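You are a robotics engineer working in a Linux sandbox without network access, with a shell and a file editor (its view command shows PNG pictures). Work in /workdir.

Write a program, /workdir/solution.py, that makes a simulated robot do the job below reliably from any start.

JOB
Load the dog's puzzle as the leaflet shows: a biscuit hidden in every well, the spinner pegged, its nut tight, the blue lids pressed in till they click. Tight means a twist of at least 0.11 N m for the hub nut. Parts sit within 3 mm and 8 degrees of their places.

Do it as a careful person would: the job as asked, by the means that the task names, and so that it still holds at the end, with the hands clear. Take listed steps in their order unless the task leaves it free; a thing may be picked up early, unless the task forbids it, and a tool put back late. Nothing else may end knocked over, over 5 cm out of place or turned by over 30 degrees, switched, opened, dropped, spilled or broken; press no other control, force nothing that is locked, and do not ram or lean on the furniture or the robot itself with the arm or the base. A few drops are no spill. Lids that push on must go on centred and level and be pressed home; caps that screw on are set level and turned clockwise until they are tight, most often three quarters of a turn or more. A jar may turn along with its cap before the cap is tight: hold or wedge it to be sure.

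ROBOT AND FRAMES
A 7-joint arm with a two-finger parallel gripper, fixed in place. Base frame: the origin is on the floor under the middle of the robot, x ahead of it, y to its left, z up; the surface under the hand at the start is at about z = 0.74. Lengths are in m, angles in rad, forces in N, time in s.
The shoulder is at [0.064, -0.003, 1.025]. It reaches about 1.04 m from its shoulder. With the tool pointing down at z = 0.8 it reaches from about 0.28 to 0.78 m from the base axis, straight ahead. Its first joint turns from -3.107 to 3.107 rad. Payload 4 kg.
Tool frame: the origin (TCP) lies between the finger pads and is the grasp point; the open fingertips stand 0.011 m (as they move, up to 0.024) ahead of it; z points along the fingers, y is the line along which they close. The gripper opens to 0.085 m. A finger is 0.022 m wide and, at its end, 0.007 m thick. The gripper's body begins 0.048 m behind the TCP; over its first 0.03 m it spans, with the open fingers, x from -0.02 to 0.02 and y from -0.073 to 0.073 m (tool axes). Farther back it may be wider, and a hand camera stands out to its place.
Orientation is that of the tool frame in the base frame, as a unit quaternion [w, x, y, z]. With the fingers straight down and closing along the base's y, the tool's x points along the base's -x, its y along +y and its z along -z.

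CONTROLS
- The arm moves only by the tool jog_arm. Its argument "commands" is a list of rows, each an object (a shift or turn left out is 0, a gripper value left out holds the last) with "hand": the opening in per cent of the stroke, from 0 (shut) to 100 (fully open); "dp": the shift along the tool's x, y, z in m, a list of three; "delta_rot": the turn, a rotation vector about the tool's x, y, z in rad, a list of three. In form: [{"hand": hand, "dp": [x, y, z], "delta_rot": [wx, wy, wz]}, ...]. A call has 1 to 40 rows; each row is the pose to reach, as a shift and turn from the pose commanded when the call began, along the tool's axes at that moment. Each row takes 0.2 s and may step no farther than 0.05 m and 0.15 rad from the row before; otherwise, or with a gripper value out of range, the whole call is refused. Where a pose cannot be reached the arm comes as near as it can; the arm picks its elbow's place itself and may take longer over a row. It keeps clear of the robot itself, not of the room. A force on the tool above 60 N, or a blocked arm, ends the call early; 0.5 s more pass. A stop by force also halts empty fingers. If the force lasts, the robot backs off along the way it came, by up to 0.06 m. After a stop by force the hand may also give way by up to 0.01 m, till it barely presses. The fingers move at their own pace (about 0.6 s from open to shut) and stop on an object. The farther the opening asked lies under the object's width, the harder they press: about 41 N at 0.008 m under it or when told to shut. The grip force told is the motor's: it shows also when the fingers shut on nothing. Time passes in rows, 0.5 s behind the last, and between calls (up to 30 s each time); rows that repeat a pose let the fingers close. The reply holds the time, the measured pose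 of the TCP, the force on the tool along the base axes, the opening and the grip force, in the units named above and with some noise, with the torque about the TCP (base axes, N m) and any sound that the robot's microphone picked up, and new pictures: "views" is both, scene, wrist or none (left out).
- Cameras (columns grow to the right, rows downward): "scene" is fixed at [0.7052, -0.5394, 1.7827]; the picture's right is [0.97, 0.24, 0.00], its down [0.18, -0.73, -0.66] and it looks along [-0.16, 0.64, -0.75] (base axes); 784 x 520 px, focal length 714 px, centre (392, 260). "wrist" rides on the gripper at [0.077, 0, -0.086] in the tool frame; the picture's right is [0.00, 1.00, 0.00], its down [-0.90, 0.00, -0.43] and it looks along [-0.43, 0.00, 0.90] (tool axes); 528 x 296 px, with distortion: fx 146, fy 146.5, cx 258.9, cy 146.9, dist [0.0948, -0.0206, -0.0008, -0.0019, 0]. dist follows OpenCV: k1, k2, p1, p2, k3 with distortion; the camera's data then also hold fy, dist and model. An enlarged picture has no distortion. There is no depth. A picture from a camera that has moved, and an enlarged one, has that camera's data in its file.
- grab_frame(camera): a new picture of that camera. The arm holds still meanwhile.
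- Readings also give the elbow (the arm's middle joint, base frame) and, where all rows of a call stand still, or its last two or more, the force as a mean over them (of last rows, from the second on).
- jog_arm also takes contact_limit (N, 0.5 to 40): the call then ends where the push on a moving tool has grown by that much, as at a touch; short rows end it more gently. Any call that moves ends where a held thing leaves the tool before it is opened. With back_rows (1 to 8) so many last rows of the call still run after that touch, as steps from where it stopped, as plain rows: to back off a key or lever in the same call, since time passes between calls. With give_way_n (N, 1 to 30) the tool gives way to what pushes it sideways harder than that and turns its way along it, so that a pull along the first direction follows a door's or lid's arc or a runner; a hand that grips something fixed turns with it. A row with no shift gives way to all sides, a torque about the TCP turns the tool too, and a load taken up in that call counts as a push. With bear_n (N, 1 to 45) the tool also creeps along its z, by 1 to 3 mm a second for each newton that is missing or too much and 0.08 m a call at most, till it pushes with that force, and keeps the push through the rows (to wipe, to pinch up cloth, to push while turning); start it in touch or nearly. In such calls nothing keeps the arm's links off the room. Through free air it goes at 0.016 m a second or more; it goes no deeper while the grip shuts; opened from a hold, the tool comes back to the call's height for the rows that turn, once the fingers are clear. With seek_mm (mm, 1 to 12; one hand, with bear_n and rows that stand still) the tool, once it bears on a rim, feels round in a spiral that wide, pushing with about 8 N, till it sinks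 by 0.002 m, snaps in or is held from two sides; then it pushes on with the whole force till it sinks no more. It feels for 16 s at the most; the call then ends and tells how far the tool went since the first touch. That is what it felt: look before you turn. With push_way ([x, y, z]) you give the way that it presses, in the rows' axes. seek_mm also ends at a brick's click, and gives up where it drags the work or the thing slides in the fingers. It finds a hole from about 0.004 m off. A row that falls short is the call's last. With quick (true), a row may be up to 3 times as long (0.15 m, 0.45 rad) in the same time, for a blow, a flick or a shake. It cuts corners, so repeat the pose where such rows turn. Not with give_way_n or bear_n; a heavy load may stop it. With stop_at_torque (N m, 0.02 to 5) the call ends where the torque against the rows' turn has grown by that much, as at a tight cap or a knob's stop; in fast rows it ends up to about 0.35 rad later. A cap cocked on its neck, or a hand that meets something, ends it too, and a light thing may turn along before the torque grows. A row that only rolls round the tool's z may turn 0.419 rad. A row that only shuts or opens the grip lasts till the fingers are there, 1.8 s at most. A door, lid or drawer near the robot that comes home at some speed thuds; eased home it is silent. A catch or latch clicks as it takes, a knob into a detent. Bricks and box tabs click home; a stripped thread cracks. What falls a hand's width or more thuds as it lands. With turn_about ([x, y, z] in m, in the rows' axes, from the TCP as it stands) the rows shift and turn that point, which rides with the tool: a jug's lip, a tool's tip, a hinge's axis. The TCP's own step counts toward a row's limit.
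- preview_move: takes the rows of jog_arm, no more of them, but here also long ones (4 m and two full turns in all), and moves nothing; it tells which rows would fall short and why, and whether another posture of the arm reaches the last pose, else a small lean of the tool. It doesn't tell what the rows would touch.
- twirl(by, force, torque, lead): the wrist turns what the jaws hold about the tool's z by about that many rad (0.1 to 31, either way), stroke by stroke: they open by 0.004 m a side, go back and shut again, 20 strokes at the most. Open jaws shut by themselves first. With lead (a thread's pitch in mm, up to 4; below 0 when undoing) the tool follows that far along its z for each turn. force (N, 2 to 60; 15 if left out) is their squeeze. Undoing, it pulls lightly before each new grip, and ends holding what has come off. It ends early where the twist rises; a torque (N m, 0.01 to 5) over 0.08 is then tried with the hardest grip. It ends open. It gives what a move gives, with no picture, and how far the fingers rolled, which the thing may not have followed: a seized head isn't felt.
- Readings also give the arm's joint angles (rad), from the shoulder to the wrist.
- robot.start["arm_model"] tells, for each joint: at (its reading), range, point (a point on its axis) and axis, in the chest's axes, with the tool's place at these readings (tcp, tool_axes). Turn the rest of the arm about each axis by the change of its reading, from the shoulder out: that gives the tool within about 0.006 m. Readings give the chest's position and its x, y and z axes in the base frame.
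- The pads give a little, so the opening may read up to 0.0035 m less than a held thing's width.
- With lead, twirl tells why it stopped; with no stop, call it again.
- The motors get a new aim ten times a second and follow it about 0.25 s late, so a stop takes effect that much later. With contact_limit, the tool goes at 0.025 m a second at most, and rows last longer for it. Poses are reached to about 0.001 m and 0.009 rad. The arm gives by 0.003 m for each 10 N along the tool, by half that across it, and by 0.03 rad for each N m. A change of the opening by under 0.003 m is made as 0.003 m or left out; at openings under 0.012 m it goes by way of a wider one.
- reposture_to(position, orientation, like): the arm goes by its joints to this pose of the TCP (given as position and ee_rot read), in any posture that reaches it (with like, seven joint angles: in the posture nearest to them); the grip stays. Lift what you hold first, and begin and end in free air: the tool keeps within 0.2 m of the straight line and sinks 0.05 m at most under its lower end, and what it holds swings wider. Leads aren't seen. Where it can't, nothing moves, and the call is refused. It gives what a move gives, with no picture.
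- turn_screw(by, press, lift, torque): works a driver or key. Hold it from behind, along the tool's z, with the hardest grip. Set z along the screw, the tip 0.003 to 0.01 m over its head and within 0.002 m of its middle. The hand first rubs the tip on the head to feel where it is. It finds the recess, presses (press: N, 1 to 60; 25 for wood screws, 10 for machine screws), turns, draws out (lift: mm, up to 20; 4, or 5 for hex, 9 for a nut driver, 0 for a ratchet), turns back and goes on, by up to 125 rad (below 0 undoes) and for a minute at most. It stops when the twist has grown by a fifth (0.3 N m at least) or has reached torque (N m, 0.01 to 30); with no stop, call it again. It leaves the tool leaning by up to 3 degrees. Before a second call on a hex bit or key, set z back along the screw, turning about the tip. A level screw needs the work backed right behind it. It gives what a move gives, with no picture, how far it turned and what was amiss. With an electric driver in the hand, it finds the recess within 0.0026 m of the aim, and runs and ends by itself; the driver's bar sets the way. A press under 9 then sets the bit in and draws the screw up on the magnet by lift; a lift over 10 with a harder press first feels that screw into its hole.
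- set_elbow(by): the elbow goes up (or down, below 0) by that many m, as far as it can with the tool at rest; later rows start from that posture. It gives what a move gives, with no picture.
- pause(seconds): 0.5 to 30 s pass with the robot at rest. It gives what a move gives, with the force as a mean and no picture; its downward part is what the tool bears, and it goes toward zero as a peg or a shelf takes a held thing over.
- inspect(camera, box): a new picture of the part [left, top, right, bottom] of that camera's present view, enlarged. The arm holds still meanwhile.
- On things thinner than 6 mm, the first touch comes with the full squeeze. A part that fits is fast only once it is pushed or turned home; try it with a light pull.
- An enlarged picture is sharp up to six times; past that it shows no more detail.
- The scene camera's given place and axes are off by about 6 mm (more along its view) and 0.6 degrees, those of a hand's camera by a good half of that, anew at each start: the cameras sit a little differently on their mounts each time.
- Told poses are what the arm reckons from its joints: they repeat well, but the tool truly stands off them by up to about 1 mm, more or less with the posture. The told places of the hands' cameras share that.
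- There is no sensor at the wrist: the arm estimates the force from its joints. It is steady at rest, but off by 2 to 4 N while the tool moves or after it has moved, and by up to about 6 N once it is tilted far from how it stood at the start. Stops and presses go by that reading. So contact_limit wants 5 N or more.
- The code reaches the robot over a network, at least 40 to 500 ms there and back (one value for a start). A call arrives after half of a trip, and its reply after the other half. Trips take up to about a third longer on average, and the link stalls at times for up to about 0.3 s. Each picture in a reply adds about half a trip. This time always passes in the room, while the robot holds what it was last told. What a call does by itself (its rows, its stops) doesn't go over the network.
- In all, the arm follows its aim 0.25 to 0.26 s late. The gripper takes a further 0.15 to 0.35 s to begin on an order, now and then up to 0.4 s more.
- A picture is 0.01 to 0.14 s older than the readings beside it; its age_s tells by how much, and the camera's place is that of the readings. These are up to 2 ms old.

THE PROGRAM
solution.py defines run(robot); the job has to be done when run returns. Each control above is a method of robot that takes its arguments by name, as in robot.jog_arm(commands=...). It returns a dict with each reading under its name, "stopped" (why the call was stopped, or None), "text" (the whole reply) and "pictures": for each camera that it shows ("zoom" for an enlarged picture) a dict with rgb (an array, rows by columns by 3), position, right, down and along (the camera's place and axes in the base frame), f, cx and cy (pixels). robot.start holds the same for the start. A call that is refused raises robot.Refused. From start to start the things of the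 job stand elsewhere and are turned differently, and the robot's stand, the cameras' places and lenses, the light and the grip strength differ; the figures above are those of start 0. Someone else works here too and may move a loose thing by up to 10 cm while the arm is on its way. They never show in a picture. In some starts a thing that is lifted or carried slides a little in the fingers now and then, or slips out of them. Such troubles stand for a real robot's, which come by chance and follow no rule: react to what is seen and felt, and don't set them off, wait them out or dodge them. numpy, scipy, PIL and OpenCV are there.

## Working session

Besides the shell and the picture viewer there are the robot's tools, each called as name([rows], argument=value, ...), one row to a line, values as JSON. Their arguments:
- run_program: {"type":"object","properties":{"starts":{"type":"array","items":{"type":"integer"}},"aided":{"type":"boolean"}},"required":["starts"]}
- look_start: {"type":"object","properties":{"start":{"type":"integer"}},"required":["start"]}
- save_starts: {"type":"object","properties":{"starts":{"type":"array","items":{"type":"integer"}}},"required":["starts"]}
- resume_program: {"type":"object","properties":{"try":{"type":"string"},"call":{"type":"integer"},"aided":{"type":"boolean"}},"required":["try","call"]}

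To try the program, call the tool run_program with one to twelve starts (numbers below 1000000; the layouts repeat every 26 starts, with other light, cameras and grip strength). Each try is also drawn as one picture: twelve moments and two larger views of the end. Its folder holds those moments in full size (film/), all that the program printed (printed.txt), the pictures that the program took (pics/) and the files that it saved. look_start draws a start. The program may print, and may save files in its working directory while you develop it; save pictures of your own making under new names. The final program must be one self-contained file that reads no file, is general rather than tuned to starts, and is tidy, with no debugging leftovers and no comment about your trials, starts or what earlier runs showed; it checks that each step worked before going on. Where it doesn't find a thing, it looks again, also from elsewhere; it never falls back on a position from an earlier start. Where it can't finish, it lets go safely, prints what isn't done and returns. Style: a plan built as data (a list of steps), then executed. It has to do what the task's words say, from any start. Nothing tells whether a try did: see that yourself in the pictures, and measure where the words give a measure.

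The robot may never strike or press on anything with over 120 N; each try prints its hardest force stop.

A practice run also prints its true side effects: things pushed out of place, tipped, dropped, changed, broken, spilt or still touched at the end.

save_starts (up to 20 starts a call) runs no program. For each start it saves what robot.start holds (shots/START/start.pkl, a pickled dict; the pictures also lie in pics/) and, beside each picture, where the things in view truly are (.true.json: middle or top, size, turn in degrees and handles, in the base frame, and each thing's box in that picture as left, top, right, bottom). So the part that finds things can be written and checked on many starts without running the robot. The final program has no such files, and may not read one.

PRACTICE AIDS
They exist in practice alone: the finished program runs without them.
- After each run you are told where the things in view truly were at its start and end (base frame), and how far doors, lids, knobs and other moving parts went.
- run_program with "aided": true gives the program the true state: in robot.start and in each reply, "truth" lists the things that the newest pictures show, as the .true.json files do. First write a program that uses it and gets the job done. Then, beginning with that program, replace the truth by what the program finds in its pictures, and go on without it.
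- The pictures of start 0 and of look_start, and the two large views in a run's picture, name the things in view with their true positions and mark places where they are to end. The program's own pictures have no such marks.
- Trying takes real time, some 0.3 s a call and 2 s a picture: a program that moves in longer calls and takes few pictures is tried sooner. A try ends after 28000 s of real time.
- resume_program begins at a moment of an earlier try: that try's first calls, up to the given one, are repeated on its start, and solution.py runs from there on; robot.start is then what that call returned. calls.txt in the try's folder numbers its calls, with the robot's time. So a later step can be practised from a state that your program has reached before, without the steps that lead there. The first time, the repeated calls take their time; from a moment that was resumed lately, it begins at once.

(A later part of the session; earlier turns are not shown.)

run_program(starts=[43,52,53,55,57,62,64,68,71,73,76,77], aided=true)

```text
start 43: the program ran to its end; ended at 487 s after 259 calls; force stops 0; side effects: none; picture: runs/034_start43/film.png
truly, at the start (base frame, m): dog puzzle board middle [0.516, 0.375, 0.774], turned -45.0 degrees; dog biscuit middle [0.399, 0.17, 0.747], turned -6.0 degrees; dog biscuit middle [0.264, 0.608, 0.753], turned 116.0 degrees; dog biscuit middle [0.308, 0.636, 0.753], turned 9.0 degrees; dog biscuit middle [0.306, 0.277, 0.747], turned 57.0 degrees; dog biscuit middle [0.313, 0.504, 0.753], turned 129.0 degrees; dog biscuit middle [0.376, 0.51, 0.747], turned 61.0 degrees; dog biscuit middle [0.459, 0.574, 0.747], turned -8.0 degrees; spinner lid middle [0.738, 0.241, 0.752], turned 144.0 degrees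; lock peg middle [0.488, 0.218, 0.761], turned 79.0 degrees; square slider middle [0.533, 0.185, 0.755], turned 140.0 degrees; square slider middle [0.632, 0.067, 0.755], turned -6.0 degrees; hub nut middle [0.552, 0.123, 0.748], turned 115.0 degrees; pop lid middle [0.384, 0.286, 0.755], turned 123.0 degrees; pop lid middle [0.319, 0.361, 0.755], turned 18.0 degrees; pop lid middle [0.657, 0.135, 0.755], turned 139.0 degrees
truly, at the end (base frame, m): dog puzzle board middle [0.516, 0.375, 0.774], turned -45.0 degrees; dog biscuit middle [0.493, 0.446, 0.782], turned 139.0 degrees; dog biscuit middle [0.264, 0.608, 0.753], turned 116.0 degrees; dog biscuit middle [0.308, 0.636, 0.753], turned 9.0 degrees; dog biscuit middle [0.44, 0.451, 0.764], turned 106.0 degrees; dog biscuit middle [0.313, 0.504, 0.753], turned 129.0 degrees; dog biscuit middle [0.376, 0.51, 0.747], turned 61.0 degrees; dog biscuit middle [0.459, 0.574, 0.747], turned -8.0 degrees; spinner lid middle [0.738, 0.241, 0.752], turned 144.0 degrees; lock peg middle [0.488, 0.218, 0.761], turned 79.0 degrees; square slider middle [0.533, 0.185, 0.755], turned 140.0 degrees; square slider middle [0.632, 0.067, 0.755], turned -6.0 degrees; hub nut middle [0.552, 0.123, 0.748], turned 115.0 degrees; pop lid middle [0.384, 0.286, 0.755], turned 123.0 degrees; pop lid middle [0.319, 0.361, 0.755], turned 18.0 degrees; pop lid middle [0.657, 0.135, 0.755], turned 139.0 degrees
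inner well 2: a biscuit stood on edge in the well
PRINT Not done: put a biscuit into spinner well 2; put the spinner on its stud; line the spinner up; peg the spinner; screw the nut on tight; put a bi

start 52: the program ran to its end; ended at 2649 s after 1440 calls; force stops 0; side effects: none; picture: runs/034_start52/film.png
truly, at the start (base frame, m): dog puzzle board middle [0.543, 0.39, 0.774], turned 140.0 degrees; dog biscuit middle [0.174, 0.429, 0.747], turned 36.0 degrees; dog biscuit middle [0.412, 0.284, 0.747], turned 138.0 degrees; dog biscuit middle [0.378, 0.496, 0.751], turned -134.0 degrees; dog biscuit middle [0.233, 0.412, 0.747], turned 149.0 degrees; dog biscuit middle [0.251, 0.503, 0.753], turned 18.0 degrees; dog biscuit middle [0.379, 0.635, 0.753], turned 10.0 degrees; dog biscuit middle [0.42, 0.345, 0.747], turned -129.0 degrees; spinner lid middle [0.797, 0.258, 0.752], turned 150.0 degrees; lock peg middle [0.49, 0.253, 0.761], turned -168.0 degrees; square slider middle [0.354, 0.384, 0.755], turned -117.0 degrees; square slider middle [0.649, 0.148, 0.755], turned 168.0 degrees; hub nut middle [0.563, 0.134, 0.748], turned -145.0 degrees; pop lid middle [0.354, 0.252, 0.755], turned -84.0 degrees; pop lid middle [0.264, 0.36, 0.755], turned 42.0 degrees; pop lid middle [0.582, 0.003, 0.755], turned -130.0 degrees
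truly, at the end (base frame, m): dog puzzle board middle [0.544, 0.392, 0.774], turned 139.0 degrees; dog biscuit middle [0.438, 0.43, 0.756], turned 1.0 degrees; dog biscuit middle [0.499, 0.378, 0.756], turned -6.0 degrees; spinner lid middle [0.599, 0.345, 0.787], turned 140.0 degrees; lock peg middle [0.624, 0.374, 0.779], turned -5.0 degrees; square slider middle [0.352, 0.384, 0.756], turned -115.0 degrees; square slider middle [0.474, 0.4, 0.781], turned -134.0 degrees; hub nut middle [0.599, 0.345, 0.808], turned -61.0 degrees; pop lid middle [0.521, 0.464, 0.782], turned -75.0 degrees; pop lid middle [0.485, 0.495, 0.782], turned 144.0 degrees; pop lid middle [0.556, 0.434, 0.782], turned -92.0 degrees; serving slate middle [0.321, 0.543, 0.743], turned -55.0 degrees; leaflet middle [0.659, 0.584, 0.873], turned -44.0 degrees
o lid well 1: the biscuit has slipped out of the fingers
PRINT HOOK drops the blue lid over the table
PRINT press blue lid 2 in: the blue lid has slipped out of the fingers
PRINT The puzzle is loaded.

start 53: the program ran to its end; ended at 1216 s after 486 calls; force stops 0; side effects: none; picture: runs/034_start53/film.png
truly, at the start (base frame, m): dog puzzle board middle [0.612, 0.21, 0.774], turned -91.0 degrees; dog biscuit middle [0.404, 0.23, 0.747], turned -44.0 degrees; dog biscuit middle [0.421, 0.477, 0.753], turned -41.0 degrees; dog biscuit middle [0.445, 0.316, 0.747], turned 168.0 degrees; dog biscuit middle [0.408, 0.389, 0.747], turned 164.0 degrees; dog biscuit middle [0.72, 0.502, 0.747], turned 73.0 degrees; dog biscuit middle [0.476, 0.612, 0.747], turned -168.0 degrees; dog biscuit middle [0.692, 0.583, 0.747], turned 147.0 degrees; spinner lid middle [0.606, -0.042, 0.752], turned -30.0 degrees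; lock peg middle [0.409, 0.048, 0.761], turned -152.0 degrees; square slider middle [0.383, 0.124, 0.755], turned -103.0 degrees; square slider middle [0.413, -0.063, 0.755], turned 100.0 degrees; hub nut middle [0.752, -0.012, 0.748], turned -80.0 degrees; pop lid middle [0.486, 0.389, 0.755], turned 150.0 degrees; pop lid middle [0.48, 0.24, 0.755], turned 56.0 degrees; pop lid middle [0.486, 0.142, 0.755], turned -87.0 degrees
truly, at the end (base frame, m): dog puzzle board middle [0.612, 0.21, 0.774], turned -91.0 degrees; dog biscuit middle [0.421, 0.477, 0.753], turned -41.0 degrees; dog biscuit middle [0.408, 0.389, 0.747], turned 164.0 degrees; dog biscuit middle [0.72, 0.502, 0.747], turned 73.0 degrees; dog biscuit middle [0.476, 0.612, 0.747], turned -168.0 degrees; dog biscuit middle [0.692, 0.583, 0.747], turned 147.0 degrees; spinner lid middle [0.613, 0.282, 0.787], turned -91.0 degrees; lock peg middle [0.576, 0.283, 0.779], turned -140.0 degrees; square slider middle [0.383, 0.124, 0.755], turned -103.0 degrees; square slider middle [0.413, -0.063, 0.755], turned 100.0 degrees; hub nut middle [0.613, 0.282, 0.808], turned 102.0 degrees; pop lid middle [0.486, 0.389, 0.755], turned 150.0 degrees; pop lid middle [0.48, 0.24, 0.755], turned 56.0 degrees; pop lid middle [0.486, 0.142, 0.755], turned -87.0 degrees; leaflet middle [0.849, 0.244, 0.873], turned -92.0 degrees
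track well 1: a biscuit stood on edge in the well
PRINT Not done: put a biscuit into track well 1; put a biscuit into track well 2; cover track well 1 with a slider; cover track well 2 with a slider;

start 55: the program ran to its end; ended at 379 s after 209 calls; force stops 0; side effects: none; picture: runs/034_start55/film.png
truly, at the start (base frame, m): dog puzzle board middle [0.628, 0.444, 0.774], turned -39.0 degrees; dog biscuit middle [0.554, 0.655, 0.747], turned -30.0 degrees; dog biscuit middle [0.382, 0.618, 0.753], turned -15.0 degrees; dog biscuit middle [0.321, 0.461, 0.753], turned 161.0 degrees; dog biscuit middle [0.43, 0.74, 0.747], turned 24.0 degrees; dog biscuit middle [0.531, 0.331, 0.747], turned -11.0 degrees; dog biscuit middle [0.212, 0.519, 0.747], turned 138.0 degrees; dog biscuit middle [0.338, 0.508, 0.753], turned -44.0 degrees; spinner lid middle [0.845, 0.313, 0.752], turned 156.0 degrees; lock peg middle [0.388, 0.363, 0.761], turned -170.0 degrees; square slider middle [0.642, 0.14, 0.755], turned -1.0 degrees; square slider middle [0.686, 0.085, 0.755], turned 40.0 degrees; hub nut middle [0.493, 0.218, 0.748], turned -140.0 degrees; pop lid middle [0.418, 0.412, 0.755], turned -16.0 degrees; pop lid middle [0.7, 0.186, 0.755], turned -71.0 degrees; pop lid middle [0.575, 0.181, 0.755], turned 22.0 degrees
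truly, at the end (base frame, m): dog puzzle board middle [0.628, 0.444, 0.774], turned -39.0 degrees; dog biscuit middle [0.59, 0.512, 0.786], turned 16.0 degrees; dog biscuit middle [0.546, 0.512, 0.764], turned -75.0 degrees; dog biscuit middle [0.321, 0.461, 0.753], turned 161.0 degrees; dog biscuit middle [0.43, 0.74, 0.747], turned 24.0 degrees; dog biscuit middle [0.531, 0.331, 0.747], turned -11.0 degrees; dog biscuit middle [0.212, 0.519, 0.747], turned 138.0 degrees; dog biscuit middle [0.338, 0.508, 0.753], turned -44.0 degrees; spinner lid middle [0.845, 0.313, 0.752], turned 156.0 degrees; lock peg middle [0.388, 0.363, 0.761], turned -170.0 degrees; square slider middle [0.642, 0.14, 0.755], turned -1.0 degrees; square slider middle [0.686, 0.085, 0.755], turned 40.0 degrees; hub nut middle [0.493, 0.218, 0.748], turned -140.0 degrees; pop lid middle [0.418, 0.412, 0.755], turned -16.0 degrees; pop lid middle [0.7, 0.186, 0.755], turned -71.0 degrees; pop lid middle [0.575, 0.181, 0.755], turned 22.0 degrees
it into spinner well 2: the place is out of reach
PRINT Not done: put a biscuit into spinner well 2; put the spinner on its stud; line the spinner up; peg the spinner; screw the nut on tight; put a bi

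start 57: the program ran to its end; ended at 549 s after 256 calls; force stops 0; side effects: none; picture: runs/034_start57/film.png
truly, at the start (base frame, m): dog puzzle board middle [0.512, 0.332, 0.774], turned -51.0 degrees; dog biscuit middle [0.352, 0.233, 0.747], turned -154.0 degrees; dog biscuit middle [0.438, 0.521, 0.747], turned 114.0 degrees; dog biscuit middle [0.169, 0.366, 0.747], turned 105.0 degrees; dog biscuit middle [0.237, 0.382, 0.753], turned -177.0 degrees; dog biscuit middle [0.222, 0.507, 0.747], turned -154.0 degrees; dog biscuit middle [0.391, 0.619, 0.747], turned 11.0 degrees; dog biscuit middle [0.445, 0.651, 0.747], turned -100.0 degrees; spinner lid middle [0.838, 0.197, 0.752], turned 125.0 degrees; lock peg middle [0.615, -0.123, 0.761], turned -104.0 degrees; square slider middle [0.697, 0.132, 0.755], turned 110.0 degrees; square slider middle [0.674, -0.025, 0.755], turned 111.0 degrees; hub nut middle [0.778, 0.071, 0.748], turned 151.0 degrees; pop lid middle [0.381, 0.127, 0.755], turned 178.0 degrees; pop lid middle [0.52, 0.056, 0.755], turned 134.0 degrees; pop lid middle [0.49, 0.145, 0.755], turned -179.0 degrees
truly, at the end (base frame, m): dog puzzle board middle [0.512, 0.332, 0.774], turned -51.0 degrees; dog biscuit middle [0.445, 0.416, 0.764], turned -107.0 degrees; dog biscuit middle [0.429, 0.528, 0.747], turned 142.0 degrees; dog biscuit middle [0.169, 0.366, 0.747], turned 105.0 degrees; dog biscuit middle [0.237, 0.382, 0.753], turned -177.0 degrees; dog biscuit middle [0.222, 0.507, 0.747], turned -154.0 degrees; dog biscuit middle [0.445, 0.651, 0.747], turned -100.0 degrees; spinner lid middle [0.838, 0.197, 0.752], turned 125.0 degrees; lock peg middle [0.615, -0.123, 0.761], turned -104.0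 degrees; square slider middle [0.697, 0.132, 0.755], turned 110.0 degrees; square slider middle [0.674, -0.025, 0.755], turned 111.0 degrees; hub nut middle [0.778, 0.071, 0.748], turned 151.0 degrees; pop lid middle [0.381, 0.127, 0.755], turned 178.0 degrees; pop lid middle [0.52, 0.056, 0.755], turned 134.0 degrees; pop lid middle [0.49, 0.145, 0.755], turned -179.0 degrees; serving slate middle [0.304, 0.445, 0.743], turned -45.0 degrees
inner well 2: a biscuit stood on edge in the well
PRINT Not done: put a biscuit into spinner well 2; put the spinner on its stud; line the spinner up; peg the spinner; screw the nut on tight; put a bi

start 62: the program ran to its end; ended at 1408 s after 819 calls; force stops 0; side effects: puzzle peg on the floor; picture: runs/034_start62/film.png
truly, at the start (base frame, m): dog puzzle board middle [0.504, 0.271, 0.774], turned -43.0 degrees; dog biscuit middle [0.361, 0.391, 0.752], turned -139.0 degrees; dog biscuit middle [0.24, 0.51, 0.747], turned -161.0 degrees; dog biscuit middle [0.251, 0.279, 0.747], turned 31.0 degrees; dog biscuit middle [0.483, 0.511, 0.747], turned -56.0 degrees; dog biscuit middle [0.37, 0.583, 0.747], turned -46.0 degrees; dog biscuit middle [0.401, 0.459, 0.753], turned -39.0 degrees; dog biscuit middle [0.149, 0.395, 0.747], turned -163.0 degrees; spinner lid middle [0.783, 0.164, 0.752], turned -7.0 degrees; lock peg middle [0.581, -0.042, 0.761], turned -6.0 degrees; square slider middle [0.41, 0.162, 0.755], turned -126.0 degrees; square slider middle [0.677, -0.033, 0.755], turned -141.0 degrees; hub nut middle [0.468, 0.056, 0.748], turned -140.0 degrees; pop lid middle [0.634, 0.133, 0.755], turned 26.0 degrees; pop lid middle [0.342, 0.205, 0.755], turned -56.0 degrees; pop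 lid middle [0.595, 0.056, 0.755], turned -87.0 degrees
truly, at the end (base frame, m): dog puzzle board middle [0.51, 0.283, 0.774], turned -46.0 degrees; dog biscuit middle [0.361, 0.391, 0.752], turned -139.0 degrees; dog biscuit middle [0.24, 0.51, 0.747], turned -161.0 degrees; dog biscuit middle [0.251, 0.279, 0.747], turned 31.0 degrees; dog biscuit middle [0.483, 0.511, 0.747], turned -56.0 degrees; dog biscuit middle [0.149, 0.395, 0.747], turned -163.0 degrees; spinner lid middle [0.46, 0.335, 0.787], turned -46.0 degrees; square slider middle [0.41, 0.162, 0.755], turned -126.0 degrees; square slider middle [0.677, -0.033, 0.755], turned -141.0 degrees; hub nut middle [0.468, 0.056, 0.748], turned -140.0 degrees; pop lid middle [0.634, 0.133, 0.755], turned 26.0 degrees; pop lid middle [0.342, 0.205, 0.755], turned -56.0 degrees; pop lid middle [0.595, 0.056, 0.755], turned -87.0 degrees; serving slate middle [0.304, 0.445, 0.743], turned -45.0 degrees
 seen
PRINT peg the spinner: no peg is to be seen
PRINT Not done: peg the spinner; screw the nut on tight; put a biscuit into track well 1; put a biscuit into track well 2; cover track well 1 with a s

start 64: the program ran to its end; ended at 1888 s after 862 calls; force stops 0; side effects: none; picture: runs/034_start64/film.png
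truly, at the start (base frame, m): dog puzzle board middle [0.552, 0.481, 0.774], turned -45.0 degrees; dog biscuit middle [0.341, 0.393, 0.747], turned 45.0 degrees; dog biscuit middle [0.312, 0.73, 0.747], turned 180.0 degrees; dog biscuit middle [0.37, 0.438, 0.747], turned -57.0 degrees; dog biscuit middle [0.401, 0.585, 0.751], turned -24.0 degrees; dog biscuit middle [0.157, 0.581, 0.747], turned -92.0 degrees; dog biscuit middle [0.301, 0.453, 0.747], turned -127.0 degrees; dog biscuit middle [0.387, 0.489, 0.747], turned -72.0 degrees; spinner lid middle [0.702, 0.235, 0.752], turned 74.0 degrees; lock peg middle [0.502, 0.255, 0.761], turned 104.0 degrees; square slider middle [0.661, 0.095, 0.755], turned 85.0 degrees; square slider middle [0.487, 0.352, 0.755], turned -22.0 degrees; hub nut middle [0.542, 0.295, 0.748], turned 83.0 degrees; pop lid middle [0.214, 0.507, 0.755], turned -91.0 degrees; pop lid middle [0.759, 0.435, 0.755], turned 39.0 degrees; pop lid middle [0.399, 0.363, 0.755], turned 66.0 degrees
truly, at the end (base frame, m): dog puzzle board middle [0.551, 0.481, 0.774], turned -45.0 degrees; dog biscuit middle [0.37, 0.438, 0.747], turned -57.0 degrees; dog biscuit middle [0.401, 0.585, 0.751], turned -24.0 degrees; dog biscuit middle [0.157, 0.581, 0.747], turned -92.0 degrees; dog biscuit middle [0.301, 0.453, 0.747], turned -127.0 degrees; dog biscuit middle [0.387, 0.489, 0.747], turned -72.0 degrees; spinner lid middle [0.5, 0.532, 0.787], turned -44.0 degrees; lock peg middle [0.474, 0.506, 0.779], turned -143.0 degrees; square slider middle [0.661, 0.095, 0.755], turned 85.0 degrees; square slider middle [0.487, 0.352, 0.755], turned -22.0 degrees; hub nut middle [0.5, 0.532, 0.808], turned -83.0 degrees; pop lid middle [0.214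, 0.507, 0.755], turned -91.0 degrees; pop lid middle [0.759, 0.435, 0.755], turned 39.0 degrees; pop lid middle [0.399, 0.363, 0.755], turned 66.0 degrees; serving slate middle [0.339, 0.622, 0.743], turned -45.0 degrees
track well 1: a biscuit stood on edge in the well
PRINT Not done: put a biscuit into track well 1; put a biscuit into track well 2; cover track well 1 with a slider; cover track well 2 with a slider;

start 68: the program ran to its end; ended at 550 s after 255 calls; force stops 0; side effects: none; picture: runs/034_start68/film.png
truly, at the start (base frame, m): dog puzzle board middle [0.534, 0.32, 0.774], turned 131.0 degrees; dog biscuit middle [0.491, 0.179, 0.747], turned 145.0 degrees; dog biscuit middle [0.34, 0.348, 0.747], turned -23.0 degrees; dog biscuit middle [0.429, 0.242, 0.747], turned -103.0 degrees; dog biscuit middle [0.22, 0.497, 0.747], turned -4.0 degrees; dog biscuit middle [0.183, 0.352, 0.747], turned -77.0 degrees; dog biscuit middle [0.142, 0.385, 0.747], turned -32.0 degrees; dog biscuit middle [0.373, 0.527, 0.753], turned 145.0 degrees; spinner lid middle [0.74, 0.146, 0.752], turned -22.0 degrees; lock peg middle [0.308, 0.289, 0.761], turned -39.0 degrees; square slider middle [0.656, 0.03, 0.755], turned 167.0 degrees; square slider middle [0.613, -0.079, 0.755], turned -71.0 degrees; hub nut middle [0.607, 0.106, 0.748], turned 33.0 degrees; pop lid middle [0.35, 0.244, 0.755], turned 45.0 degrees; pop lid middle [0.32, 0.188, 0.755], turned 73.0 degrees; pop lid middle [0.521, 0.102, 0.755], turned -87.0 degrees
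truly, at the end (base frame, m): dog puzzle board middle [0.534, 0.32, 0.774], turned 131.0 degrees; dog biscuit middle [0.547, 0.262, 0.782], turned 122.0 degrees; dog biscuit middle [0.34, 0.348, 0.747], turned -23.0 degrees; dog biscuit middle [0.429, 0.242, 0.747], turned -103.0 degrees; dog biscuit middle [0.22, 0.497, 0.747], turned -4.0 degrees; dog biscuit middle [0.183, 0.352, 0.747], turned -77.0 degrees; dog biscuit middle [0.142, 0.385, 0.747], turned -32.0 degrees; dog biscuit middle [0.605, 0.241, 0.764], turned 74.0 degrees; spinner lid middle [0.74, 0.146, 0.752], turned -22.0 degrees; lock peg middle [0.308, 0.289, 0.761], turned -39.0 degrees; square slider middle [0.656, 0.03, 0.755], turned 167.0 degrees; square slider middle [0.613, -0.079, 0.755], turned -71.0 degrees; hub nut middle [0.607, 0.106, 0.748], turned 33.0 degrees; pop lid middle [0.35, 0.244, 0.755], turned 45.0 degrees; pop lid middle [0.32, 0.188, 0.755], turned 73.0 degrees; pop lid middle [0.521, 0.102, 0.755], turned -87.0 degrees
inner well 2: a biscuit stood on edge in the well
PRINT Not done: put a biscuit into spinner well 2; put the spinner on its stud; line the spinner up; peg the spinner; screw the nut on tight; put a bi

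start 71: the program ran to its end; ended at 1369 s after 605 calls; force stops 0; side effects: none; picture: runs/034_start71/film.png
truly, at the start (base frame, m): dog puzzle board middle [0.621, 0.38, 0.774], turned -49.0 degrees; dog biscuit middle [0.407, 0.26, 0.747], turned -51.0 degrees; dog biscuit middle [0.488, 0.275, 0.747], turned 63.0 degrees; dog biscuit middle [0.52, 0.543, 0.747], turned 91.0 degrees; dog biscuit middle [0.46, 0.708, 0.747], turned -76.0 degrees; dog biscuit middle [0.314, 0.561, 0.753], turned 80.0 degrees; dog biscuit middle [0.376, 0.406, 0.747], turned -146.0 degrees; dog biscuit middle [0.402, 0.465, 0.751], turned 118.0 degrees; spinner lid middle [0.874, 0.256, 0.752], turned 50.0 degrees; lock peg middle [0.825, 0.157, 0.761], turned -47.0 degrees; square slider middle [0.513, 0.169, 0.755], turned 6.0 degrees; square slider middle [0.686, 0.013, 0.755], turned -113.0 degrees; hub nut middle [0.669, 0.093, 0.748], turned -47.0 degrees; pop lid middle [0.241, 0.425, 0.755], turned -44.0 degrees; pop lid middle [0.581, 0.207, 0.755], turned -48.0 degrees; pop lid middle [0.407, 0.346, 0.755], turned 125.0 degrees
truly, at the end (base frame, m): dog puzzle board middle [0.622, 0.38, 0.774], turned -49.0 degrees; dog biscuit middle [0.488, 0.275, 0.747], turned 63.0 degrees; dog biscuit middle [0.46, 0.708, 0.747], turned -76.0 degrees; dog biscuit middle [0.314, 0.561, 0.753], turned 80.0 degrees; dog biscuit middle [0.669, 0.387, 0.756], turned -162.0 degrees; dog biscuit middle [0.402, 0.465, 0.751], turned 118.0 degrees; spinner lid middle [0.575, 0.435, 0.787], turned -49.0 degrees; lock peg middle [0.546, 0.41, 0.779], turned -2.0 degrees; square slider middle [0.513, 0.169, 0.755], turned 6.0 degrees; square slider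 middle [0.686, 0.013, 0.755], turned -113.0 degrees; hub nut middle [0.575, 0.435, 0.808], turned 85.0 degrees; pop lid middle [0.241, 0.425, 0.755], turned -44.0 degrees; pop lid middle [0.581, 0.207, 0.755], turned -48.0 degrees; pop lid middle [0.407, 0.346, 0.755], turned 125.0 degrees; serving slate middle [0.36, 0.523, 0.743], turned -45.0 degrees
track well 2: a biscuit stood on edge in the well
PRINT Not done: put a biscuit into track well 2; cover track well 1 with a slider; cover track well 2 with a slider; put a biscuit into lid well 1; pu

start 73: the program ran to its end; ended at 1972 s after 953 calls; force stops 0; side effects: none; picture: runs/034_start73/film.png
truly, at the start (base frame, m): dog puzzle board middle [0.634, -0.081, 0.774], turned -94.0 degrees; dog biscuit middle [0.811, 0.208, 0.747], turned -4.0 degrees; dog biscuit middle [0.5, 0.122, 0.753], turned -153.0 degrees; dog biscuit middle [0.462, 0.18, 0.753], turned 138.0 degrees; dog biscuit middle [0.398, -0.163, 0.747], turned -153.0 degrees; dog biscuit middle [0.507, -0.043, 0.747], turned -23.0 degrees; dog biscuit middle [0.483, 0.238, 0.747], turned -9.0 degrees; dog biscuit middle [0.652, 0.222, 0.753], turned 55.0 degrees; spinner lid middle [0.567, -0.333, 0.752], turned 71.0 degrees; lock peg middle [0.552, -0.454, 0.761], turned 46.0 degrees; square slider middle [0.457, -0.217, 0.755], turned 58.0 degrees; square slider middle [0.684, -0.397, 0.755], turned -58.0 degrees; hub nut middle [0.454, -0.385, 0.748], turned 77.0 degrees; pop lid middle [0.485, -0.123, 0.755], turned -174.0 degrees; pop lid middle [0.68, -0.308, 0.755], turned -107.0 degrees; pop lid middle [0.407, 0.085, 0.755], turned -28.0 degrees
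truly, at the end (base frame, m): dog puzzle board middle [0.634, -0.081, 0.774], turned -94.0 degrees; spinner lid middle [0.639, -0.009, 0.787], turned -94.0 degrees; lock peg middle [0.602, -0.007, 0.779], turned -24.0 degrees; square slider middle [0.665, -0.189, 0.782], turned 85.0 degrees; square slider middle [0.671, -0.11, 0.782], turned -4.0 degrees; hub nut middle [0.639, -0.01, 0.808], turned 47.0 degrees; pop lid middle [0.585, -0.19, 0.782], turned 161.0 degrees; pop lid middle [0.589, -0.143, 0.782], turned -143.0 degrees; pop lid middle [0.593, -0.096, 0.782], turned -42.0 degrees; serving slate middle [0.574, 0.16, 0.743], turned -80.0 degrees
ess blue lid 1 in: the blue lid is not where it was seen
PRINT HOOK drops the blue lid over the board
PRINT press blue lid 2 in: the blue lid has slipped out of the fingers
PRINT The puzzle is loaded.

start 76: the program ran to its end; ended at 554 s after 257 calls; force stops 0; side effects: none; picture: runs/034_start76/film.png
truly, at the start (base frame, m): dog puzzle board middle [0.534, 0.404, 0.774], turned -39.0 degrees; dog biscuit middle [0.434, 0.566, 0.749], turned 147.0 degrees; dog biscuit middle [0.381, 0.612, 0.751], turned 89.0 degrees; dog biscuit middle [0.24, 0.47, 0.753], turned -74.0 degrees; dog biscuit middle [0.356, 0.544, 0.753], turned 76.0 degrees; dog biscuit middle [0.202, 0.549, 0.747], turned 71.0 degrees; dog biscuit middle [0.138, 0.475, 0.747], turned 76.0 degrees; dog biscuit middle [0.272, 0.438, 0.753], turned 142.0 degrees; spinner lid middle [0.7, 0.228, 0.752], turned -87.0 degrees; lock peg middle [0.704, 0.046, 0.761], turned 45.0 degrees; square slider middle [0.598, 0.148, 0.755], turned -55.0 degrees; square slider middle [0.662, 0.009, 0.755], turned 133.0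 degrees; hub nut middle [0.449, 0.202, 0.748], turned -67.0 degrees; pop lid middle [0.29, 0.328, 0.755], turned 77.0 degrees; pop lid middle [0.352, 0.259, 0.755], turned 42.0 degrees; pop lid middle [0.542, 0.191, 0.755], turned 6.0 degrees
truly, at the end (base frame, m): dog puzzle board middle [0.534, 0.404, 0.774], turned -39.0 degrees; dog biscuit middle [0.434, 0.566, 0.749], turned 147.0 degrees; dog biscuit middle [0.381, 0.612, 0.751], turned 89.0 degrees; dog biscuit middle [0.24, 0.47, 0.753], turned -74.0 degrees; dog biscuit middle [0.45, 0.471, 0.764], turned 15.0 degrees; dog biscuit middle [0.382, 0.311, 0.747], turned 95.0 degrees; dog biscuit middle [0.138, 0.475, 0.747], turned 76.0 degrees; dog biscuit middle [0.272, 0.438, 0.753], turned 142.0 degrees; spinner lid middle [0.7, 0.228, 0.752], turned -87.0 degrees; lock peg middle [0.704, 0.046, 0.761], turned 45.0 degrees; square slider middle [0.598, 0.148, 0.755], turned -55.0 degrees; square slider middle [0.662, 0.009, 0.755], turned 133.0 degrees; hub nut middle [0.449, 0.202, 0.748], turned -67.0 degrees; pop lid middle [0.29, 0.328, 0.755], turned 77.0 degrees; pop lid middle [0.352, 0.259, 0.755], turned 42.0 degrees; pop lid middle [0.542, 0.191, 0.755], turned 6.0 degrees
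inner well 2: a biscuit stood on edge in the well
PRINT Not done: put a biscuit into spinner well 2; put the spinner on its stud; line the spinner up; peg the spinner; screw the nut on tight; put a bi

start 77: the program ran to its end; ended at 180 s after 90 calls; force stops 0; side effects: none; picture: runs/034_start77/film.png
truly, at the start (base frame, m): dog puzzle board middle [0.47, 0.502, 0.774], turned -48.0 degrees; dog biscuit middle [0.156, 0.554, 0.747], turned -123.0 degrees; dog biscuit middle [0.331, 0.783, 0.751], turned -146.0 degrees; dog biscuit middle [0.159, 0.703, 0.747], turned -155.0 degrees; dog biscuit middle [0.339, 0.866, 0.747], turned -35.0 degrees; dog biscuit middle [0.325, 0.733, 0.753], turned -47.0 degrees; dog biscuit middle [0.073, 0.609, 0.747], turned -175.0 degrees; dog biscuit middle [0.213, 0.602, 0.753], turned -147.0 degrees; spinner lid middle [0.709, 0.39, 0.752], turned 116.0 degrees; lock peg middle [0.477, 0.215, 0.761], turned -101.0 degrees; square slider middle [0.393, 0.359, 0.755], turned -76.0 degrees; square slider middle [0.565, 0.181, 0.755], turned -153.0 degrees; hub nut middle [0.552, 0.318, 0.748], turned -146.0 degrees; pop lid middle [0.329, 0.433, 0.755], turned 178.0 degrees; pop lid middle [0.224, 0.493, 0.755], turned -92.0 degrees; pop lid middle [0.598, 0.271, 0.755], turned -97.0 degrees
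truly, at the end (base frame, m): dog puzzle board middle [0.47, 0.502, 0.774], turned -48.0 degrees; dog biscuit middle [0.156, 0.554, 0.747], turned -123.0 degrees; dog biscuit middle [0.331, 0.783, 0.751], turned -146.0 degrees; dog biscuit middle [0.218, 0.715, 0.747], turned -158.0 degrees; dog biscuit middle [0.339, 0.866, 0.747], turned -35.0 degrees; dog biscuit middle [0.397, 0.582, 0.764], turned -9.0 degrees; dog biscuit middle [0.073, 0.609, 0.747], turned -175.0 degrees; dog biscuit middle [0.213, 0.602, 0.753], turned -147.0 degrees; spinner lid middle [0.709, 0.39, 0.752], turned 116.0 degrees; lock peg middle [0.477, 0.215, 0.761], turned -101.0 degrees; square slider middle [0.393, 0.359, 0.755], turned -76.0 degrees; square slider middle [0.565, 0.181, 0.755], turned -153.0 degrees; hub nut middle [0.552, 0.318, 0.748], turned -146.0 degrees; pop lid middle [0.329, 0.433, 0.755], turned 178.0 degrees; pop lid middle [0.224, 0.493, 0.755], turned -92.0 degrees; pop lid middle [0.598, 0.271, 0.755], turned -97.0 degrees
CRASH Traceback (most recent call last):
  File "solution.py", line 2089, in run
    try: _run(_Spy(robot))
         ~~~~^^^^^^^^^^^^^
  File "solutio
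```

```bash
cd /workdir; wc -l src/*; ls runs | tail -30; cat src/10_base.py src/20_shapes.py
```

```text
   87 src/10_base.py
  184 src/20_shapes.py
  306 src/30_vision.py
  164 src/35_find.py
   93 src/36_room.py
  138 src/40_arm.py
  272 src/45_plan.py
  648 src/50_job.py
   69 src/60_run.py
 1961 total
027_start4
028_start11
029_start7
030_start11
031_start4
032_start8
033_start10
033_start14
033_start15
033_start16
033_start17
033_start18
033_start19
033_start20
033_start21
033_start22
033_start23
033_start24
034_start43
034_start52
034_start53
034_start55
034_start57
034_start62
034_start64
034_start68
034_start71
034_start73
034_start76
034_start77
"""Loads the dog's puzzle as its leaflet shows.

The job is the list of steps that make_plan() builds. Every part is found in pictures, measured from close by with a
fit of its outline, gripped, measured again in the fingers, set into its seat by touch and checked there.
Lengths are in m and angles in rad; a pose is a 4 x 4 matrix.
"""
from contextlib import suppress
from dataclasses import dataclass
from functools import partial
from itertools import combinations

import cv2
import numpy as np
from numpy.linalg import inv, norm
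from scipy import ndimage
from scipy.sparse.csgraph import dijkstra
from scipy.spatial.transform import Rotation

MM = 0.001
UP = np.array([0.0, 0.0, 1.0])


class Trouble(Exception):
    """A step did not work out."""


# ---------------------------------------------------------------------------------------------------------- poses

def pose(place=(0, 0, 0), turn=(0, 0, 0)):
    result = np.eye(4)
    result[:3, :3] = cv2.Rodrigues(np.array(turn, float))[0]
    result[:3, 3] = place
    return result


def spin(angle):
    return pose(turn=(0, 0, angle))


def pitch(angle):
    return pose(turn=(0, angle, 0))


def shifted(frame, by):
    return pose(by) @ frame


def apply(frame, points):
    return np.asarray(points) @ frame[:3, :3].T + frame[:3, 3]


def turn_of(frame):
    return Rotation.from_matrix(frame[:3, :3]).as_rotvec()


def yaw_of(frame):
    return np.arctan2(frame[1, 0] - frame[0, 1], frame[0, 0] + frame[1, 1])


def tilt_of(frame):
    return np.arccos(np.clip(frame[2, 2], -1, 1))


def level_at(frame, z):
    """A level pose at height z with the place and the turn that frame has from above."""
    return pose([*frame[:2, 3], z], (0, 0, yaw_of(frame)))


def apart(a, b):
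    """The distance of two poses as seen from above."""
    return norm(a[:2, 3] - b[:2, 3])


def heading(angle):
    return np.array([np.cos(angle), np.sin(angle), 0.0])


def tool_pose(place, yaw, lean=0.0):
    """Fingers down with the camera's side towards yaw, then leant about the line along which they close."""
    return pose(place, (0, 0, yaw)) @ pose(turn=(np.pi, 0, 0)) @ pitch(lean)


def hand_yaw(tool):
    """The direction of the camera's side."""
    return np.arctan2(tool[0, 1], -tool[1, 1])


# --------------------------------------------------------------------------------------------------------- shapes

def lathe(*profile):
    """The corners of a convex turned piece, from (radius, height) pairs in mm."""
    angles = np.arange(48) * np.pi / 24
    return np.vstack([np.c_[r * np.cos(angles), r * np.sin(angles), np.full(48, z)] for r, z in profile]) * MM


def prism(sides, *profile):
    """The corners of a prism with blunt edges, from (flat's distance, corner's distance, height) in mm."""
    corners = []
    for flat, corner, z in profile:
        half = min(np.arccos(flat / corner), np.pi / sides)
        corners += [corner * heading(2 * np.pi * k / sides + side * half) + z * UP
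                    for k in range(sides) for side in (-1, 1)]
    return np.array(corners) * MM


def block(x, y, z):
    return np.array([[a, b, c] for a in x for b in y for c in z])


def circle(x, y, z, radius):
    """Points on a rim given in mm, each with the direction away from its middle."""
    outward = np.array([heading(a) for a in np.linspace(0, 2 * np.pi, int(16 + 1.5 * radius), endpoint=False)])
    return np.c_[(np.array([x, y, z]) + radius * outward) * MM, outward]


def rectangle(x, y, half_x, half_y, way):
    """Points on a rectangle given in mm, each with the direction out of it (way 1) or into it (way -1)."""
    rows = []
    for side in (-1, 1):
        rows += [[(x + t) * MM, (y + side * half_y) * MM, 0, 0, side * way, 0] for t in np.arange(3 - half_x, half_x - 2, 5)]
        rows += [[(x + side * half_x) * MM, (y + t) * MM, 0, side * way, 0, 0] for t in np.arange(3 - half_y, half_y - 2, 5)]
    return np.array(rows)


@dataclass(frozen=True)
class Handle:
    """Where the fingers take a part."""
    waist: float            # the height along its axis
    width: float            # its width there
    reach: float            # how far below that point the fingertips go


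def handle(*millimetres):
    return Handle(*np.array(millimetres) * MM)


@dataclass(frozen=True, eq=False)
class Kind:
    """A kind of part. Its frame lies in the middle of its underside, z up."""
    name: str
    solids: tuple           # convex pieces
    radius: float
    height: float
    colour: tuple           # log of red over green, and of green over blue
    tint: tuple             # weights of log red, green and blue whose sum is higher on the part than round it
    contrast: float         # by how much at least
    face: float             # the height of what shows most of it from above
    standing: Handle
    lying: Handle           # for a part that has tipped over
    tilts: tuple            # at which it can lie on a flat top, other than upright
    sides: int = 0          # how many turns of it look alike; 0 for a round part
    rims: tuple = ()        # rims that show in its top
    most_lean: float = 1.7  # of the fingers against its axis, when it is set in


KNOB = (lathe((7.6, 11), (7.6, 17)), lathe((7.6, 17), (8.8, 24), (8.8, 29), (7, 31)))
BISCUIT = Kind(
    'biscuit', (lathe((10.3, 0), (11.9, 2), (11.9, 13), (10.3, 15)),), 12 * MM, 15 * MM,
    colour=(0.35, 0.46), tint=(0.4, 0.4, 0.2), contrast=0.02, face=15 * MM,
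    standing=handle(7.5, 24, 4), lying=handle(7.5, 24, 4), tilts=(1.57,), rims=(circle(0, 0, 15, 10.4),))
SPINNER = Kind(
    'spinner', (lathe((55, 0), (55.8, 0.8), (55.8, 9.2), (55, 10)), lathe((15, 10), (15, 25))), 56 * MM, 25 * MM,
    colour=(-0.48, 0.1), tint=(-1, 1, 0), contrast=0.15, face=10 * MM,
    standing=handle(18, 30, 5.5), lying=handle(18, 30, 5.5), tilts=(), sides=1,
    rims=(circle(0, -38, 9.7, 7.3), circle(0, 35, 9.7, 13.1), circle(0, 0, 25, 5.4)))
PEG = Kind(
    'peg', (lathe((6, 0), (6.8, 1), (6.8, 26.5)), lathe((10.4, 26.3), (10.4, 42.3), (9.7, 43))), 10.5 * MM, 43 * MM,
    colour=(0.64, 0.18), tint=(1, -1, 0), contrast=0.1, face=38 * MM,
    standing=handle(34, 21, 5), lying=handle(34, 21, 10), tilts=(1.5, np.pi))
NUT = Kind(
    'nut', (lathe((7.3, 0), (7.3, 5.3)), prism(6, (13.6, 14.8, 5.3), (13.6, 14.8, 15.5), (12.3, 13.3, 16.9))),
    15 * MM, 17 * MM, colour=(0.15, 0.125), tint=(-1.5, 0, 0.7), contrast=0.1, face=15 * MM,
    standing=handle(10.5, 29.5, 5.5), lying=handle(10.5, 29.5, 10), tilts=(0.68, 1.57, 2.7, np.pi), sides=6, most_lean=0.06)
SLIDER = Kind(
    'slider', (prism(4, (19.7, 27, 0), (19.7, 27, 10.5), (18.9, 26, 11.3)), *KNOB), 27 * MM, 31 * MM,
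    colour=(0.18, 0.58), tint=(0, 1, -1), contrast=0.1, face=11 * MM,
    standing=handle(25, 17.6, 10), lying=handle(5.5, 39.4, 10), tilts=(1.57, 2.06), sides=4)
LID = Kind(
    'blue lid', (lathe((18.75, 0), (18.75, 10.6), (18, 11.4)), *KNOB), 19 * MM, 31 * MM,
    colour=(-0.15, -0.23), tint=(-0.4, -0.6, 1), contrast=0.12, face=11 * MM,
    standing=handle(25, 17.6, 10), lying=handle(5.5, 37.5, 10), tilts=(1.57, 2.06), most_lean=0.4)
KINDS = (SPINNER, SLIDER, LID, PEG, NUT, BISCUIT)

# The board's frame lies in the middle of its top, x along it towards the lids' end. Its layout is in mm.
BOARD_HALF = np.array([140, 78]) * MM
BOARD_THICKNESS = 33.7 * MM
BOARD_TOP = 0.74 + BOARD_THICKNESS      # about
STUD = (-72, 0)
PEG_HOLE = (-72, -38)
SPINNER_WELLS = ((-107, 0), (-37, 0))
TRACK_WELLS = ((25.5, 40), (104.5, 40))
LID_WELLS = ((18, -40), (65, -40), (112, -40))
STUD_SOLID = lathe((5, 0), (5, 25), (3, 35)) + np.array([*STUD, 0]) * MM
BOARD_EDGES = np.vstack(
    [rectangle(0, 0, 140.1, 78.1, -1), rectangle(65, 40, 59.9, 20.4, 1), circle(*PEG_HOLE, 0, 7.3)]
    + [circle(*well, 0, 14.3) for well in SPINNER_WELLS]
    + [circle(*well, -8, 14.3) for well in TRACK_WELLS + LID_WELLS]
    + [circle(*well, 0, 19.4) for well in LID_WELLS])


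def board_solid(board):
    return apply(board, block((-BOARD_HALF[0], BOARD_HALF[0]), (-BOARD_HALF[1], BOARD_HALF[1]), (-BOARD_THICKNESS, 0)))


@dataclass(eq=False)
class Part:
    kind: Kind
    pose: np.ndarray
    share: float = 1.0      # of its edges that were found where they belong
    handle: Handle = None

    def __post_init__(self):
        self.handle = self.handle or (self.kind.lying if tilt_of(self.pose) > 1.3 else self.kind.standing)

    def solids(self):
        return [apply(self.pose, solid) for solid in self.kind.solids]

    def middle(self):
        return apply(self.pose, UP * self.kind.height / 2)

    def bottom(self):
        return np.vstack(self.solids())[:, 2].min()

    def moved(self, by):
        return Part(self.kind, by @ self.pose, self.share, self.handle)

    def upright(self):
        return tilt_of(self.pose) < 0.13

    def is_at(self, other):
        way, kind = self.middle() - other.middle(), self.kind
        return kind is other.kind and norm(way[:2]) < 1.2 * kind.radius and abs(way[2]) < 0.85 * kind.height

    def surroundings(self, margin=12 * MM):
        half = np.array([-1, 1]) * (self.kind.radius + margin)
        return self.middle() + block(half, half, np.array([-0.5, 0.5]) * self.kind.height)


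def fingertip(gap):
    """How far the fingertips stand ahead of the TCP at this opening."""
    return np.sqrt(0.0572 ** 2 - (gap / 2 - 0.0049) ** 2) - 0.0327


def hand_solids(gap):
    """The pieces of the hand that its own camera sees, in the tool's frame."""
    tip, inner = fingertip(gap), gap / 2
    pieces = [block((-0.022, 0.03), (-0.04, 0.04), (-0.06, -0.048))]
    for side in (-1, 1):
        pad = block((-0.0115, 0.0115), side * np.array([inner, inner + 0.008]), (tip - 0.04, tip))
        link = block((-0.014, 0.014), side * np.array([inner + 0.005, inner + 0.016]), (tip - 0.045, tip - 0.013))
        knuckle = np.vstack([block((-0.02, 0.02), side * np.array([inner, inner + 0.03]), [tip - 0.04]),
                             block((-0.02, 0.02), side * np.array([0.008, 0.075]), [-0.06])])
        pieces += [pad, link, knuckle]
    return pieces


def hand_balls(gap):
    """Balls (x, y, z, radius) that cover the hand and the wrist, in the tool's frame."""
    tip, inner = fingertip(gap), gap / 2
    balls = [(0, 0, -0.068, 0.03), (0.085, 0, -0.1, 0.027), (0.055, 0, -0.115, 0.022), (-0.047, 0, -0.108, 0.025),
             (0, 0, -0.3095, 0.065)]
    balls += [(0, 0, -z, 0.048) for z in np.arange(0.115, 0.3, 0.03)]
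    for side in (-1, 1):
        for x in (-0.007, 0, 0.007):
            balls += [(x, side * (inner + 0.0035), tip - back, 0.004) for back in (0.004, 0.011)]
            balls += [(x, side * (inner + 0.008), tip - back, 0.008) for back in (0.021, 0.032)]
        balls += [(0, side * (inner + 0.016), tip - 0.046, 0.018), (0, side * (0.036 + inner / 2), -0.045, 0.019),
                  (0, side * 0.054, -0.068, 0.021), (0.06, side * 0.028, -0.15, 0.025)]
    return np.array(balls)
```

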